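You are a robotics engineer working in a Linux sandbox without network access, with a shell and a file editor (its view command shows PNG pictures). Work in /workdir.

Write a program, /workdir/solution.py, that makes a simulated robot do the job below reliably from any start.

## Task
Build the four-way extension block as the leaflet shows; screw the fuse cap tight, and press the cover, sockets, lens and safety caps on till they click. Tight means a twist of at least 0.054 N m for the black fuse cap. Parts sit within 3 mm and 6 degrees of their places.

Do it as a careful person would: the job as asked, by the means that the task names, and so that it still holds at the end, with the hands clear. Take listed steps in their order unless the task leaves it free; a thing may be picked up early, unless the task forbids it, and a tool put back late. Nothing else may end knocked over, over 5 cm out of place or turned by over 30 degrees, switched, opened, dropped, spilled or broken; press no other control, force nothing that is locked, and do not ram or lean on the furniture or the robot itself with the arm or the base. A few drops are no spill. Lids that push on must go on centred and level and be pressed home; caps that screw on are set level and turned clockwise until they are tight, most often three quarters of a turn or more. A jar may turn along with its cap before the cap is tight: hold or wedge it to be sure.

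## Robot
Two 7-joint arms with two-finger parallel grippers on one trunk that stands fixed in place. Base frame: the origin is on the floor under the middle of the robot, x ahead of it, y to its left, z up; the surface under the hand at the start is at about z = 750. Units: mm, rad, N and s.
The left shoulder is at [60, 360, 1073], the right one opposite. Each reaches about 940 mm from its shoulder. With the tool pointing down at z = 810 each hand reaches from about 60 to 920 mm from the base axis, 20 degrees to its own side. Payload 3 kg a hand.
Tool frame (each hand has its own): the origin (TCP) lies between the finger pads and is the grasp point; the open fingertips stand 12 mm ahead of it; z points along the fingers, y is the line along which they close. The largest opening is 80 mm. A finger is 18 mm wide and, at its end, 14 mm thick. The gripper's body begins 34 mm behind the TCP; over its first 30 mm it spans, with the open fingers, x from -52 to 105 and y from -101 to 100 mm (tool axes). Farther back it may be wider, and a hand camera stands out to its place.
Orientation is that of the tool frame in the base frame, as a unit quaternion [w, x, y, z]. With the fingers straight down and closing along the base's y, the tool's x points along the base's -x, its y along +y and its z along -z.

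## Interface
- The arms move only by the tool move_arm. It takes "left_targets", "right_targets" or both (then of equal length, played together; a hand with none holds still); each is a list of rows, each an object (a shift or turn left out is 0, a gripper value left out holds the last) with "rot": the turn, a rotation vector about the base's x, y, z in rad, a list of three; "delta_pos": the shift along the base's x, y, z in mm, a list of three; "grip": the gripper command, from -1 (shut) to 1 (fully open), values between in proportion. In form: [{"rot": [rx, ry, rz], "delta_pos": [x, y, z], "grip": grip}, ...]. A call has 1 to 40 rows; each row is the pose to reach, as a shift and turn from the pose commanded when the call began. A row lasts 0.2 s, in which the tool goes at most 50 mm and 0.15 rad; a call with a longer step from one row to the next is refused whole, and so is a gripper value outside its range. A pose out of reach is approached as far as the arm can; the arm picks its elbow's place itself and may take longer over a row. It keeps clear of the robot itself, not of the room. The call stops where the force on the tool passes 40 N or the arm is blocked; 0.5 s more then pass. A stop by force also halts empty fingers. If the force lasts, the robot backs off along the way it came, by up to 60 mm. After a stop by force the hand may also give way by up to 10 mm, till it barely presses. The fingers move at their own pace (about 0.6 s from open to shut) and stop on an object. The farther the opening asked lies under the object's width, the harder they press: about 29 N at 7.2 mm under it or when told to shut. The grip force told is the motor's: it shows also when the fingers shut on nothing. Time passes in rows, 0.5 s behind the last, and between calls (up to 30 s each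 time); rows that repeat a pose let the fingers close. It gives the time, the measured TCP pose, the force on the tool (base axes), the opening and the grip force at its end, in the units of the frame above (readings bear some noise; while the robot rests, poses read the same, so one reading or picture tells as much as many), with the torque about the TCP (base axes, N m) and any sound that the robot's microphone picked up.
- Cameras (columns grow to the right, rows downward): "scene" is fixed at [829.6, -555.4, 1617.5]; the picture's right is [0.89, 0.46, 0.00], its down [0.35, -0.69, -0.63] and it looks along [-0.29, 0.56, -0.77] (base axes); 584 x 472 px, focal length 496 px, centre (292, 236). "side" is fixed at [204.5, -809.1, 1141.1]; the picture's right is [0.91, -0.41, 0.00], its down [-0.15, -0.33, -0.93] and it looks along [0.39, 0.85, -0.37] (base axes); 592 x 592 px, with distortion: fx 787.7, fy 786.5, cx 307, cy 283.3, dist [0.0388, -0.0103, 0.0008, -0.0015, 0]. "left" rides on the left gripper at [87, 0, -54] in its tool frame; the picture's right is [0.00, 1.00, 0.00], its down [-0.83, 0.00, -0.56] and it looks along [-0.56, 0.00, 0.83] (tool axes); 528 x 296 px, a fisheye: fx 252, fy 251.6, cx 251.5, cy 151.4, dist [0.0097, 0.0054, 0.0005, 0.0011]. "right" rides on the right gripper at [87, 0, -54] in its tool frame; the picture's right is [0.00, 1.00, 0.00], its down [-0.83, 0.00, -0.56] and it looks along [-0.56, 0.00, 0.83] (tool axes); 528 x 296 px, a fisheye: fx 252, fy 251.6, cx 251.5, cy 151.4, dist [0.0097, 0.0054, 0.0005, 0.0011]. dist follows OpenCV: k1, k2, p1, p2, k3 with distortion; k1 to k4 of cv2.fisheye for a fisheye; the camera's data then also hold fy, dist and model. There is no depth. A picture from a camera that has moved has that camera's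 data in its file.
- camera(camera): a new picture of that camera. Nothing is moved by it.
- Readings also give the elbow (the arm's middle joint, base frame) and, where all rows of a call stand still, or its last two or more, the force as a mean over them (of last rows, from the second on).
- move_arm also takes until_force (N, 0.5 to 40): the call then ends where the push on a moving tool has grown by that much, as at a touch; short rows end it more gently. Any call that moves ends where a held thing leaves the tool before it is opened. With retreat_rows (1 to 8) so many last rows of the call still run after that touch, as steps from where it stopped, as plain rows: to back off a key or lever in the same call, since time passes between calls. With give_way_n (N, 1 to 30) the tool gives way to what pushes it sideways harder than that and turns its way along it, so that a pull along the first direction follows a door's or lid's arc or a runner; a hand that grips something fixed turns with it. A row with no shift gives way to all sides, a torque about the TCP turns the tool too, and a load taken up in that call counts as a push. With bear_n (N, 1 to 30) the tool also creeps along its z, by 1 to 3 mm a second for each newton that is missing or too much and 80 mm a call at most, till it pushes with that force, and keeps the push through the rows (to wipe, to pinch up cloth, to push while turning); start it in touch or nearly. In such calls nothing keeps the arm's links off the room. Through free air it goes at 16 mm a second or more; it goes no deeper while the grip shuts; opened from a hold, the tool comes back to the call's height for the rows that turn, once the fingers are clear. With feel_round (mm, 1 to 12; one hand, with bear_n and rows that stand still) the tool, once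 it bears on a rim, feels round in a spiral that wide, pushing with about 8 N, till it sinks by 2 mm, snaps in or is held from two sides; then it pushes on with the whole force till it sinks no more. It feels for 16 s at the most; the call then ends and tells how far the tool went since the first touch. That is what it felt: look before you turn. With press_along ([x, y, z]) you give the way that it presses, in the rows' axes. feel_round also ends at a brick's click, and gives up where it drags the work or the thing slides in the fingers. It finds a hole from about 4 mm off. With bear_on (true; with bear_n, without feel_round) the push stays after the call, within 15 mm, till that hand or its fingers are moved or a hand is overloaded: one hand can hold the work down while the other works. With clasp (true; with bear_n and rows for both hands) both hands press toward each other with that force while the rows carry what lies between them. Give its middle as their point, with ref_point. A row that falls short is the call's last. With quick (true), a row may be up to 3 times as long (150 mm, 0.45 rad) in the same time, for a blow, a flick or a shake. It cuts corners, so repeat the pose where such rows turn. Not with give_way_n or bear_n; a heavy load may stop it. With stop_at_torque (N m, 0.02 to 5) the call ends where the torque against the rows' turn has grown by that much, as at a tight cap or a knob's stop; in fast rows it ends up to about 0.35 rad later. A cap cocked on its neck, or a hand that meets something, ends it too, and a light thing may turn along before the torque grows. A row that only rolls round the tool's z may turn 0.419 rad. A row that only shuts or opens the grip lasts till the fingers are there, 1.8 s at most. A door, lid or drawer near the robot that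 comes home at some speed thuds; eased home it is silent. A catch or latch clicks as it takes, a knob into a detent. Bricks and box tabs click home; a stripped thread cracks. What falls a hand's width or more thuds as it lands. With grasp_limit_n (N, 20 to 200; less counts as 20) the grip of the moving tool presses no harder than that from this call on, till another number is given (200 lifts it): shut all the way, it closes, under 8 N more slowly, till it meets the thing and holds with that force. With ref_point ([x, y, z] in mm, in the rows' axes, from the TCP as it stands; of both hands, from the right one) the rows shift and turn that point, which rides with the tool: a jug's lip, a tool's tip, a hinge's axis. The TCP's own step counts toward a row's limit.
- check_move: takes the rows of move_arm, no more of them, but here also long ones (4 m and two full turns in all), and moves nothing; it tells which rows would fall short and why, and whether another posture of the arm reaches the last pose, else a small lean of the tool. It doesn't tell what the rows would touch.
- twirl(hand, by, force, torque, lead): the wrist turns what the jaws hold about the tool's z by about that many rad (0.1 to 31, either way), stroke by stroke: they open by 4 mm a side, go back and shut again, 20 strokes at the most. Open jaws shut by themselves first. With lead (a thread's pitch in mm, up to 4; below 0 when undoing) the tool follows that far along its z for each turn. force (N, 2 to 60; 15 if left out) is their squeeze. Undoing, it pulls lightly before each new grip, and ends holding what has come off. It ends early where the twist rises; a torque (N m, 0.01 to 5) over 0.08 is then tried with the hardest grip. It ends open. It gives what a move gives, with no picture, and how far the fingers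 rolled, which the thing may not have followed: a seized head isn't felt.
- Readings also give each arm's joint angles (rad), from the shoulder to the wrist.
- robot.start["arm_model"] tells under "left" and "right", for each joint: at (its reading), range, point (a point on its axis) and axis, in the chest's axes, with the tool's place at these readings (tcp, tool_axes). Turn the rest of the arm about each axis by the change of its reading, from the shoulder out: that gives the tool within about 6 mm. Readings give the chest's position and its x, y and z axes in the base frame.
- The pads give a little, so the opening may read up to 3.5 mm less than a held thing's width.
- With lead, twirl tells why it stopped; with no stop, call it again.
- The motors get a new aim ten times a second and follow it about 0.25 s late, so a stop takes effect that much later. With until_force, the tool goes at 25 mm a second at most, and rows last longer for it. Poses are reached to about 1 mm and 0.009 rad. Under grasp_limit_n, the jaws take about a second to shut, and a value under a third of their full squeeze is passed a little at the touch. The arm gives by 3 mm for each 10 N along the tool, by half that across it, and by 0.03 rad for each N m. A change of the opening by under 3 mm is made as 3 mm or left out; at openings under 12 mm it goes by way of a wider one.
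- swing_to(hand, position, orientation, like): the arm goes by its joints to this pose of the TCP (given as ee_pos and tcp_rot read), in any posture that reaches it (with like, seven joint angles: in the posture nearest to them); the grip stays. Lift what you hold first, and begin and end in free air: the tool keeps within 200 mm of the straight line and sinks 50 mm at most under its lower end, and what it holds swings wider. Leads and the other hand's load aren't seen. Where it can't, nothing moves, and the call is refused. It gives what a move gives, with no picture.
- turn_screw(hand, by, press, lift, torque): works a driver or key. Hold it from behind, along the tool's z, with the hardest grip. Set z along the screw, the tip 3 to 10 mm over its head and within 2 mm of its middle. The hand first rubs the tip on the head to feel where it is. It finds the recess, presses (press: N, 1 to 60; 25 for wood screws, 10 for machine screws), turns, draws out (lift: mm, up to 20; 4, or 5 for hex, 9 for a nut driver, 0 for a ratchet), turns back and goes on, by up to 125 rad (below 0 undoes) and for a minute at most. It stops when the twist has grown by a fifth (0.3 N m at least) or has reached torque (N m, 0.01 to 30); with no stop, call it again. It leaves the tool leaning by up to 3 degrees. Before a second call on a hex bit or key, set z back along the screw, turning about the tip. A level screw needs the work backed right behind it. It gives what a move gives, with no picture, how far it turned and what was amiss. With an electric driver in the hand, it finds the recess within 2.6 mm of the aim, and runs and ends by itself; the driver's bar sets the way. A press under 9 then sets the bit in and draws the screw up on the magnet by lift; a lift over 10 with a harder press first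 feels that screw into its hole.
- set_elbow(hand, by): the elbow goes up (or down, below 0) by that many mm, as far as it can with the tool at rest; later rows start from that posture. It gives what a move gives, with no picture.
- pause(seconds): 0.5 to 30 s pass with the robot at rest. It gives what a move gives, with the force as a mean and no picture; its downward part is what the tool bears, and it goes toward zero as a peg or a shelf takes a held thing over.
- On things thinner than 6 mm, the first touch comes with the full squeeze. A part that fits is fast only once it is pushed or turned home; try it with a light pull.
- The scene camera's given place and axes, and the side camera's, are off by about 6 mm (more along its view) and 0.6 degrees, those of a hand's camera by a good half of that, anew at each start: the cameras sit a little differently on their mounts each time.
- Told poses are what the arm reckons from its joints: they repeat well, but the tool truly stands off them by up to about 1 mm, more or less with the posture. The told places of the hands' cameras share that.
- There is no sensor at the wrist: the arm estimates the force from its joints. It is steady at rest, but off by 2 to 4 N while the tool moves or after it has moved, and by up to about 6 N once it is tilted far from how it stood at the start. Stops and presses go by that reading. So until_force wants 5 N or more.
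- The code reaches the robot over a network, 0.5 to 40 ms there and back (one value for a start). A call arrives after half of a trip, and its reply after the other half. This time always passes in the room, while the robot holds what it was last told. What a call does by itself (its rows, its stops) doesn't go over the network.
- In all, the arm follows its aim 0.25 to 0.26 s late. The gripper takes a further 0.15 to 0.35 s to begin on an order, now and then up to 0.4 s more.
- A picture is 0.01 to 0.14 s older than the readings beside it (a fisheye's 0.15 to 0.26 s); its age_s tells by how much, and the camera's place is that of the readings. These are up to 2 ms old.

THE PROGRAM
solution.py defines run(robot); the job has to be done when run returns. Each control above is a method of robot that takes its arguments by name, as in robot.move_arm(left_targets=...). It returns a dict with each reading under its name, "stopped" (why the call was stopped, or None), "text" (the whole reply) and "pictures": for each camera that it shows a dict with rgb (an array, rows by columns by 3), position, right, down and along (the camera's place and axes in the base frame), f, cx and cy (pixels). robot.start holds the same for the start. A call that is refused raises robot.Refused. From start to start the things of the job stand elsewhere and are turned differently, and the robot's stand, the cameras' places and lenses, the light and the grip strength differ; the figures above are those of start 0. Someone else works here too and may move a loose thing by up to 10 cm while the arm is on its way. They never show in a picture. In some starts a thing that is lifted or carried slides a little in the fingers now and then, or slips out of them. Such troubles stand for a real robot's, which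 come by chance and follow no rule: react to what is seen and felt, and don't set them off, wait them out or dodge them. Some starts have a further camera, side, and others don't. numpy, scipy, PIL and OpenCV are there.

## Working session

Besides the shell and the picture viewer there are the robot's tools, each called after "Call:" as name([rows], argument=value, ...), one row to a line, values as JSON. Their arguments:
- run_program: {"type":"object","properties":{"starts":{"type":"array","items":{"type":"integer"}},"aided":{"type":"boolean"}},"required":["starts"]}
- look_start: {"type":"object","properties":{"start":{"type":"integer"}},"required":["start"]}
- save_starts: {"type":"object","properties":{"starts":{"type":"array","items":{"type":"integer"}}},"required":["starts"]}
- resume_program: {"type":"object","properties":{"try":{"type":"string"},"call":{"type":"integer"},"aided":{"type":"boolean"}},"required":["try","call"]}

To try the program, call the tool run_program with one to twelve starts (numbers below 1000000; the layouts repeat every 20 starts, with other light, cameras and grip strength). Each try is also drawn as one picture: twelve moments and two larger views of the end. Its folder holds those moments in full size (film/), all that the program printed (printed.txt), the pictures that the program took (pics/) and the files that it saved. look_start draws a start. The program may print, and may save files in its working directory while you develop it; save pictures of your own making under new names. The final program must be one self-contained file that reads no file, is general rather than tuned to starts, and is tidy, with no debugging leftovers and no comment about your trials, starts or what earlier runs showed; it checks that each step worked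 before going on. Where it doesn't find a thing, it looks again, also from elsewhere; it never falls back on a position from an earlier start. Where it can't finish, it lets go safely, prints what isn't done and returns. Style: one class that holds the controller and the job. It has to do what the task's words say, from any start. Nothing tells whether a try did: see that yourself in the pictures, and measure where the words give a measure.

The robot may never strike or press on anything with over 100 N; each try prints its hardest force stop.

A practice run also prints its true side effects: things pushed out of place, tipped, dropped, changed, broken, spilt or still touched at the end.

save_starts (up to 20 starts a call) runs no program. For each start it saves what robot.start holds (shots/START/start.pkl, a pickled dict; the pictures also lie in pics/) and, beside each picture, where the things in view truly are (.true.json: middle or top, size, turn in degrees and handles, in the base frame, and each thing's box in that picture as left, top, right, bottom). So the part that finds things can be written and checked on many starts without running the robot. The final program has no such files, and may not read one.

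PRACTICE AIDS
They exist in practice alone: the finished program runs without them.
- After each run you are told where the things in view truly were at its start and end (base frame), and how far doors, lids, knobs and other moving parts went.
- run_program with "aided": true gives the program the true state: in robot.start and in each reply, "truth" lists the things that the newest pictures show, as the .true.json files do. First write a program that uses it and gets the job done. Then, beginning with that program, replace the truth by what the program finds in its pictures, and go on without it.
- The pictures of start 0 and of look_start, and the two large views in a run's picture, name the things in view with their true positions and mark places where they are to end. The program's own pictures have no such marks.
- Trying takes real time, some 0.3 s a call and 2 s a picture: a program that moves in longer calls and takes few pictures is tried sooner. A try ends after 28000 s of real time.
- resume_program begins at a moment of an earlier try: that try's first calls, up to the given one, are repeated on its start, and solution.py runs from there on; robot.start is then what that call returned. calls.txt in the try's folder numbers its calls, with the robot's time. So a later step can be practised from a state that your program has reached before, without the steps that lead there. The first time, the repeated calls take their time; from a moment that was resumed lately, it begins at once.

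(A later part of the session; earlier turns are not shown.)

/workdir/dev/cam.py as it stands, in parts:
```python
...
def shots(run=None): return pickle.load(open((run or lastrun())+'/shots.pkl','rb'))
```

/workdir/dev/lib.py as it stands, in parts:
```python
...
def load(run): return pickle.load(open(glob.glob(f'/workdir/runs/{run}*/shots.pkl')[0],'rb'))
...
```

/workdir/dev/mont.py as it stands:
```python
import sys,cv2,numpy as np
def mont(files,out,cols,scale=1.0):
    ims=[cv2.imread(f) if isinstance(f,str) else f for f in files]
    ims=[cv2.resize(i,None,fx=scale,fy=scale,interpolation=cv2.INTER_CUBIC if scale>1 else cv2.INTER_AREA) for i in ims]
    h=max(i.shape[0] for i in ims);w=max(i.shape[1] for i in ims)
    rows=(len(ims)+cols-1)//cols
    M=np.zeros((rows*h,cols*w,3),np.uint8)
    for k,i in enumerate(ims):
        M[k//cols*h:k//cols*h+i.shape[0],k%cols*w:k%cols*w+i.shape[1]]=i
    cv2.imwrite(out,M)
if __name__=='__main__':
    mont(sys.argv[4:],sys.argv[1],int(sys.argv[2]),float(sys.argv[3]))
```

View /workdir/tmp/m.png

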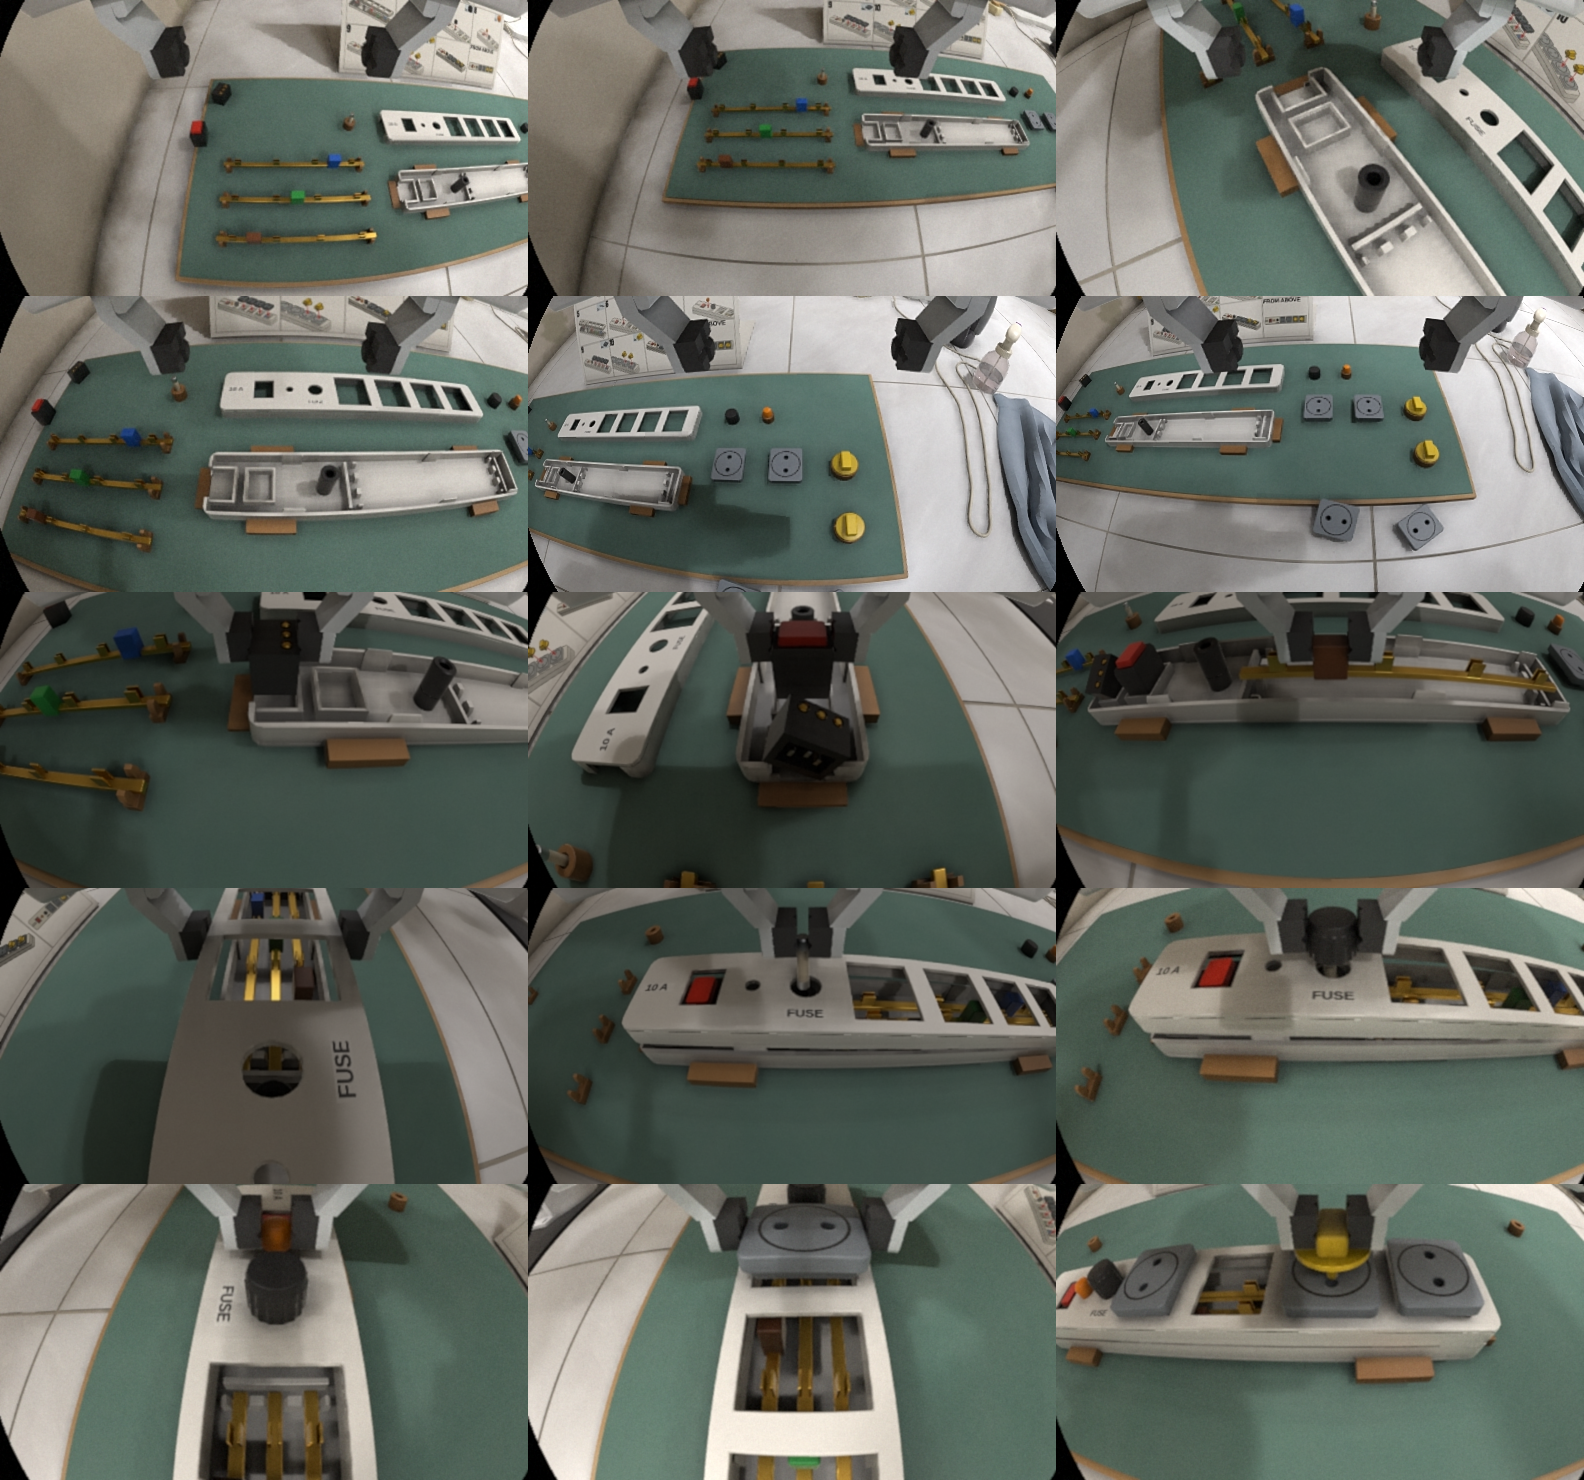

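```bash
cd /workdir && grep -E "^(touch|deeper|twirl|\S+ (in|press|open|up|shut)) " runs/005_start2/printed.txt | sed -E 's/ (left|right) t [0-9.]+//; s/ T \[[^]]*\]//; s/  +/ /g' | cut -c1-210; python3 - <<'E'
import pickle
S=pickle.load(open('runs/006_start20/shots.pkl','rb'))
for t in S[-1]['T']: print({k:v for k,v in t.items() if k not in ('box',)})
print(pickle.load(open('dev/g.pkl','rb')))
E
```

```text
touch cmd [500. 100. 768.] pos [500.0, 100.5, 774.0] F [-1.3, 0.0, -0.8] op 0.0 26.3 stopped in row 22 (left hand): the force on the tool changed by as much as was asked; the commanded pose now lies on the row'
deeper cmd [500. 100.5 773. ] pos [500.1, 100.5, 774.0] F [-1.8, 0.6, 1.6] op 0.0 26.8 None []
deeper cmd [500. 100.5 772. ] pos [500.1, 100.5, 774.0] F [-2.7, 1.2, 4.2] op 0.0 25.9 None []
deeper cmd [500. 100.5 771. ] pos [500.1, 100.5, 774.0] F [-3.3, 1.9, 6.6] op 0.0 26.7 None []
deeper cmd [500. 100.5 770. ] pos [500.1, 100.5, 774.0] F [-4.8, 2.5, 9.2] op 0.0 26.2 None []
inlet shut cmd [694.6 340.6 787.4] pos [694.5, 340.1, 786.6] F [-0.5, 0.8, 1.1] op 19.2 33.7 None []
inlet in cmd [580.2 154. 786.4] pos [580.9, 153.0, 802.3] F [-1.1, 1.3, 1.3] op 19.2 33.5 stopped in row 5 (left hand): the force on the tool changed by as much as was asked; the commanded pose now lies on the 
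inlet open cmd [580.9 153. 802.3] pos [580.8, 153.2, 802.0] F [-2.0, 0.2, -0.4] op 28.1 0.1 None []
inlet up cmd [580.9 153. 847.3] pos [580.8, 153.5, 846.6] F [-0.6, 0.7, 0.7] op 28.1 0.1 None []
switch shut cmd [736. 426.9 793.6] pos [735.6, 427.7, 793.7] F [-1.0, 0.7, 1.9] op 25.1 33.8 None []
switch in cmd [580.1 119.7 792.4] pos [580.0, 119.5, 796.9] F [-2.0, 0.8, 2.9] op 25.1 34.4 stopped in row 10 (left hand): the force on the tool changed by as much as was asked; the commanded pose now lies on t
switch open cmd [580. 119.5 796.9] pos [580.0, 119.5, 796.9] F [-1.9, 0.7, 2.5] op 34.0 0.0 None []
switch up cmd [580. 119.5 841.9] pos [580.0, 120.3, 841.6] F [-1.8, 1.2, 0.6] op 34.0 0.1 None []
brown shut cmd [524.9 355.1 792.9] pos [524.7, 355.4, 791.8] F [-1.7, 0.9, 1.3] op 15.0 34.3 None []
brown in cmd [565.8 -4. 787.1] pos [565.0, -3.5, 790.5] F [-0.3, 1.7, 0.3] op 15.2 34.0 stopped in row 10 (left hand): the force on the tool changed by as much as was asked; the commanded pose now lies on the r
brown open cmd [565. -3.5 790.5] pos [565.1, -3.6, 790.5] F [-1.0, 1.8, 0.6] op 24.1 0.0 None []
brown up cmd [565. -3.5 835.5] pos [565.3, -3.1, 835.4] F [-0.1, 1.3, -0.5] op 24.1 0.0 None []
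green shut cmd [575.2 304.5 792.4] pos [575.1, 304.6, 791.9] F [-2.0, 0.9, -0.2] op 15.0 33.6 None []
green in cmd [580. -53.7 787.5] pos [580.2, -53.0, 792.7] F [-2.1, 1.1, 1.4] op 15.2 33.6 stopped in row 10 (left hand): the force on the tool changed by as much as was asked; the commanded pose now lies on the
green open cmd [580.2 -53. 792.7] pos [580.2, -53.1, 792.5] F [-1.3, -0.7, 1.4] op 24.1 0.1 None []
green up cmd [580.2 -53. 837.7] pos [580.1, -53.2, 837.8] F [-2.5, 1.9, 1.1] op 24.1 0.0 None []
blue shut cmd [624.8 255.2 792.7] pos [624.9, 254.6, 792.6] F [-0.5, 0.4, -0.5] op 15.0 33.8 None []
blue in cmd [ 594.7 -102.5 787.4] pos [595.1, -103.0, 789.4] F [-2.8, 1.7, 5.3] op 15.0 34.0 None []
blue open cmd [ 594.7 -102.5 787.4] pos [594.8, -102.5, 787.1] F [-2.8, 0.7, 1.0] op 24.1 0.1 None []
blue up cmd [ 594.7 -102.5 832.4] pos [594.7, -102.6, 832.6] F [-2.9, 0.2, 1.5] op 24.1 0.0 None []
cover shut cmd [6.895e+02 2.000e-01 7.780e+02] pos [689.7, -0.1, 777.4] F [-4.9, 0.9, 1.7] op 57.6 33.7 None []
cover in cmd [ 5.803e+02 -1.000e-01 7.915e+02] pos [580.5, -0.8, 798.6] F [-1.7, -0.3, 1.7] op 57.6 34.2 stopped in row 13 (left hand): the force on the tool changed by as much as was asked; the commanded pose 
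cover press cmd [580.5 -0.8 798.6] pos [580.6, -1.4, 797.7] F [-8.1, 5.0, 25.3] op 57.6 34.3 None []
cover open cmd [580.6 -1.4 797.7] pos [580.4, -1.4, 798.1] F [-1.2, 0.5, 0.3] op 65.5 0.0 None []
cover up cmd [580.6 -1.4 842.7] pos [579.9, -0.4, 831.0] F [-1.1, 1.1, -0.9] op 65.5 0.1 None []
fuse shut cmd [695.4 219.6 809.8] pos [694.7, 220.4, 798.7] F [-0.7, 0.4, 0.8] op 4.9 33.4 None []
fuse in cmd [580.3 62.5 817.8] pos [580.0, 63.9, 829.9] F [-1.7, 0.6, 0.8] op 4.9 33.4 stopped in row 5 (left hand): the force on the tool changed by as much as was asked; the commanded pose now lies on the row
fuse open cmd [580. 63.9 829.9] pos [580.0, 63.9, 829.9] F [-1.9, 0.7, 1.0] op 16.0 0.1 None []
fuse up cmd [580. 63.9 874.9] pos [580.1, 63.9, 874.6] F [-2.5, 0.0, 1.7] op 16.0 0.0 None []
fcap shut cmd [ 700.2 -220. 777.4] pos [700.1, -220.1, 777.9] F [-1.0, 1.0, -2.1] op 20.1 33.9 None []
fcap in cmd [579.9 64. 806.4] pos [579.7, 64.4, 815.4] F [-1.3, 2.0, -0.6] op 20.1 34.1 stopped in row 8 (right hand): the force on the tool changed by as much as was asked; the commanded pose now lies on the r
twirl cmd [579.7 64.4 815.4] pos [579.9, 64.5, 815.2] F [-1.4, 0.1, 0.3] op 32.3 0.0 the twist at the wrist rose to the torque asked for ['fingers rolled: 2.985', 'strokes: 4', 'stopped: the twist at the wrist 
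lens shut cmd [ 700.3 -274.8 788.3] pos [700.2, -274.8, 787.9] F [-1.6, 0.7, 0.5] op 11.6 34.0 None []
lens in cmd [580. 91.4 805.2] pos [580.5, 91.3, 814.4] F [-1.5, 2.9, 1.8] op 11.6 34.3 stopped in row 5 (right hand): the force on the tool changed by as much as was asked; the commanded pose now lies on the ro
lens press cmd [580.5 91.3 814.4] pos [580.8, 93.0, 811.5] F [-5.1, -0.4, 17.1] op 11.6 33.7 None ['heard: snap']
lens open cmd [580.8 93. 811.5] pos [580.6, 92.8, 811.9] F [-3.1, -0.1, -1.8] op 21.7 0.1 None []
lens up cmd [580.8 93. 856.5] pos [579.6, 91.1, 846.0] F [-1.3, 1.7, -1.1] op 21.7 0.0 None []
sock22 shut cmd [ 536. -227.8 791.8] pos [535.3, -229.2, 781.6] F [0.2, 1.1, -1.8] op 47.7 33.9 None []
sock22 in cmd [581. 23.3 813.8] pos [580.4, 21.6, 815.3] F [-1.9, 1.5, 0.9] op 47.7 34.3 stopped in row 5 (right hand): the force on the tool changed by as much as was asked; the commanded pose now lies on the 
sock22 press cmd [580.4 21.6 815.3] pos [581.7, 22.7, 813.4] F [-5.3, -2.9, 20.3] op 47.7 34.4 None []
sock22 open cmd [581.7 22.7 813.4] pos [581.5, 22.7, 812.7] F [-2.4, 0.9, -0.5] op 55.7 0.0 None []
sock22 up cmd [581.7 22.7 858.4] pos [580.0, 22.0, 847.5] F [-1.5, 0.7, -0.2] op 55.7 0.0 None []
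sock-78 shut cmd [ 618.5 -228.5 792.4] pos [616.8, -229.9, 781.6] F [-1.6, 1.5, -0.1] op 47.7 34.4 None []
sock-78 in cmd [581.4 -76.6 815. ] pos [579.6, -77.6, 812.8] F [-1.2, 0.9, -0.2] op 47.7 33.9 stopped in row 6 (right hand): the force on the tool changed by as much as was asked; the commanded pose now lies on
sock-78 press cmd [579.6 -77.6 812.8] pos [580.5, -77.5, 807.2] F [-7.7, -2.5, 20.3] op 47.7 34.0 None ['heard: snap']
sock-78 open cmd [580.5 -77.5 807.2] pos [580.5, -77.3, 808.0] F [-1.9, 1.3, 0.4] op 55.7 0.1 None []
sock-78 up cmd [580.5 -77.5 852.2] pos [579.2, -77.5, 841.7] F [0.6, 1.2, -1.8] op 55.7 0.0 None []
sock-128 shut cmd [ 617.8 -304.7 792.6] pos [617.5, -304.9, 782.1] F [-0.4, 2.6, -1.7] op 47.7 33.9 None []
sock-128 in cmd [ 580.8 -127.7 814.5] pos [580.2, -126.9, 810.4] F [-1.2, 1.2, 2.8] op 47.7 33.9 stopped in row 6 (right hand): the force on the tool changed by as much as was asked; the commanded pose now lies
sock-128 press cmd [ 580.2 -126.9 810.4] pos [580.9, -126.6, 809.2] F [-7.0, -3.5, 21.4] op 47.7 34.2 None []
sock-128 open cmd [ 580.9 -126.6 809.2] pos [580.8, -126.5, 810.2] F [-1.1, 0.7, 0.1] op 55.7 0.0 None []
sock-128 up cmd [ 580.9 -126.6 854.2] pos [580.5, -128.2, 845.7] F [-0.7, 0.2, 0.7] op 55.7 0.0 None []
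cap-78 shut cmd [ 534.7 -380. 791.1] pos [534.9, -380.4, 791.1] F [-1.1, -0.4, 0.3] op 11.2 33.9 None ['stops so far: 1, the hardest at 40 N']
cap-78 in cmd [579.5 -77.5 814.6] pos [580.1, -77.5, 820.4] F [0.0, 0.0, 2.9] op 11.0 33.9 stopped in row 9 (right hand): the force on the tool changed by as much as was asked; the commanded pose now lies on th
cap-78 press cmd [580.1 -77.5 820.4] pos [579.8, -77.4, 818.5] F [-6.9, -2.1, 20.3] op 11.0 34.2 None ['heard: snap', 'stops so far: 1, the hardest at 40 N']
cap-78 open cmd [579.8 -77.4 818.5] pos [579.6, -77.3, 819.0] F [-1.8, 2.7, 1.4] op 19.2 0.1 None ['stops so far: 1, the hardest at 40 N']
cap-78 up cmd [579.8 -77.4 863.5] pos [579.3, -77.9, 854.4] F [-0.7, 0.8, 0.6] op 19.2 0.0 None ['stops so far: 1, the hardest at 40 N']
cap-128 shut cmd [ 617.1 -380.2 791. ] pos [617.6, -380.7, 791.0] F [-2.1, 1.3, -0.2] op 11.0 34.2 None ['stops so far: 2, the hardest at 40 N']
cap-128 in cmd [ 580. -128. 814.9] pos [581.0, -128.1, 821.8] F [-0.6, 1.0, 1.3] op 11.0 33.4 stopped in row 9 (right hand): the force on the tool changed by as much as was asked; the commanded pose now lies on
cap-128 press cmd [ 581. -128.1 821.8] pos [582.1, -127.3, 819.7] F [-3.0, 1.1, 22.9] op 11.2 33.9 None ['stops so far: 2, the hardest at 40 N']
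cap-128 open cmd [ 582.1 -127.3 819.7] pos [582.1, -127.5, 819.6] F [-0.4, 1.5, 0.3] op 19.2 0.1 None ['stops so far: 2, the hardest at 40 N']
cap-128 up cmd [ 582.1 -127.3 864.7] pos [579.7, -128.7, 853.9] F [0.7, 1.5, -0.9] op 19.2 0.1 None ['stops so far: 2, the hardest at 40 N']
{'name': 'black mains inlet', 'centre': [744.0, 474.0, 773.0], 'size': [20.0, 28.0, 23.0], 'yaw': 57.0, 'tilt': 0, 'foot_top_z': [762.0, 785.0]}
{'name': 'brown contact rail', 'centre': [525.0, 355.0, 778.0], 'size': [190.0, 10.0, 20.0], 'yaw': -90.0, 'tilt': 0, 'foot_top_z': [768.0, 788.0]}
{'name': 'green contact rail', 'centre': [575.0, 355.0, 778.0], 'size': [190.0, 10.0, 20.0], 'yaw': -90.0, 'tilt': 0, 'foot_top_z': [768.0, 788.0]}
{'name': 'blue contact rail', 'centre': [625.0, 355.0, 778.0], 'size': [190.0, 10.0, 20.0], 'yaw': -90.0, 'tilt': 0, 'foot_top_z': [768.0, 788.0]}
{'name': 'red push switch', 'centre': [695.0, 325.0, 779.0], 'size': [20.0, 26.0, 34.0], 'yaw': -90.0, 'tilt': 0, 'foot_top_z': [762.0, 796.0]}
{'name': 'cartridge fuse', 'centre': [695.0, 270.0, 778.0], 'size': [6.0, 6.0, 32.0], 'yaw': -90.0, 'tilt': 0, 'foot_top_z': [762.0, 794.0]}
{'name': 'white extension block cover', 'centre': [690.0, 50.0, 769.0], 'size': [330.0, 58.0, 15.0], 'yaw': -90.0, 'tilt': 0, 'foot_top_z': [762.0, 777.0]}
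{'name': 'black fuse cap', 'centre': [700.0, -170.0, 770.0], 'size': [21.0, 21.0, 17.0], 'yaw': -90.0, 'tilt': 0, 'foot_top_z': [762.0, 779.0]}
{'name': 'orange pilot lens', 'centre': [700.0, -225.0, 777.0], 'size': [13.0, 13.0, 18.0], 'yaw': -90.0, 'tilt': 0, 'foot_top_z': [768.0, 786.0]}
{'name': 'grey socket insert', 'centre': [535.0, -180.0, 769.0], 'size': [42.0, 48.0, 14.0], 'yaw': -90.0, 'tilt': 0, 'foot_top_z': [762.0, 776.0]}
{'name': 'grey socket insert', 'centre': [448.0, -369.0, 763.0], 'size': [42.0, 48.0, 14.0], 'yaw': 45.0, 'tilt': 13, 'foot_top_z': [748.0, 777.0]}
{'name': 'grey socket insert', 'centre': [617.0, -180.0, 769.0], 'size': [42.0, 48.0, 14.0], 'yaw': -90.0, 'tilt': 0, 'foot_top_z': [762.0, 776.0]}
{'name': 'grey socket insert', 'centre': [617.0, -255.0, 769.0], 'size': [42.0, 48.0, 14.0], 'yaw': -90.0, 'tilt': 0, 'foot_top_z': [762.0, 776.0]}
{'name': 'yellow safety cap', 'centre': [444.0, -280.0, 762.0], 'size': [33.0, 33.0, 23.0], 'yaw': -159.0, 'tilt': 0, 'foot_top_z': [750.0, 773.0]}
{'name': 'yellow safety cap', 'centre': [617.0, -330.0, 776.0], 'size': [33.0, 33.0, 23.0], 'yaw': -90.0, 'tilt': 0, 'foot_top_z': [765.0, 788.0]}
{'name': 'white extension block base', 'centre': [580.0, 50.0, 778.0], 'size': [330.0, 58.0, 33.0], 'yaw': -90.0, 'tilt': 0, 'foot_top_z': [762.0, 795.0]}
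{'wall': 2.55, 'H': 15.59, 'r': 7.57, 'sw_y': 120.17, 'sw_ox': 32.11, 'sw_oy': 26.13, 'sw_ix': 28.5, 'sw_iy': 22.5, 'sw_h': 11.74, 'in_y': 142.43, 'in_ox': 33.85, 'in_ix': 29.38, 'in_h': 11.48, 'tube_y': 64.22, 'tube_d': 14.36, 'tube_i': 8.69, 'tube_h': 32.49, 'stop1': 44.11, 'stop2': -150.2, 'stop_h': 10.5, 'rib1': 35.27, 'rib2': -141.22, 'rib_h': 11.51, 'rib_x': 7.5, 'rib_w': 5.42, 'notch': 29.28, 'cH': 14.65, 'win_y': 21.85, 'win_x': 42.96, 'win_w': 36.85, 'csw_y': 119.69, 'csw_x': 27.24, 'csw_w': 21.05, 'lens_y': 91.8, 'lens_d': 7.58, 'f_y': 63.73, 'f_d': 15.72}
```

```bash
cd /workdir && python3 dev/mont.py tmp/m.png 5 0.6 $(for i in $(seq 0 19); do echo shots/$i/pics/000_scene.png; done)
```

```text
(no output)
```

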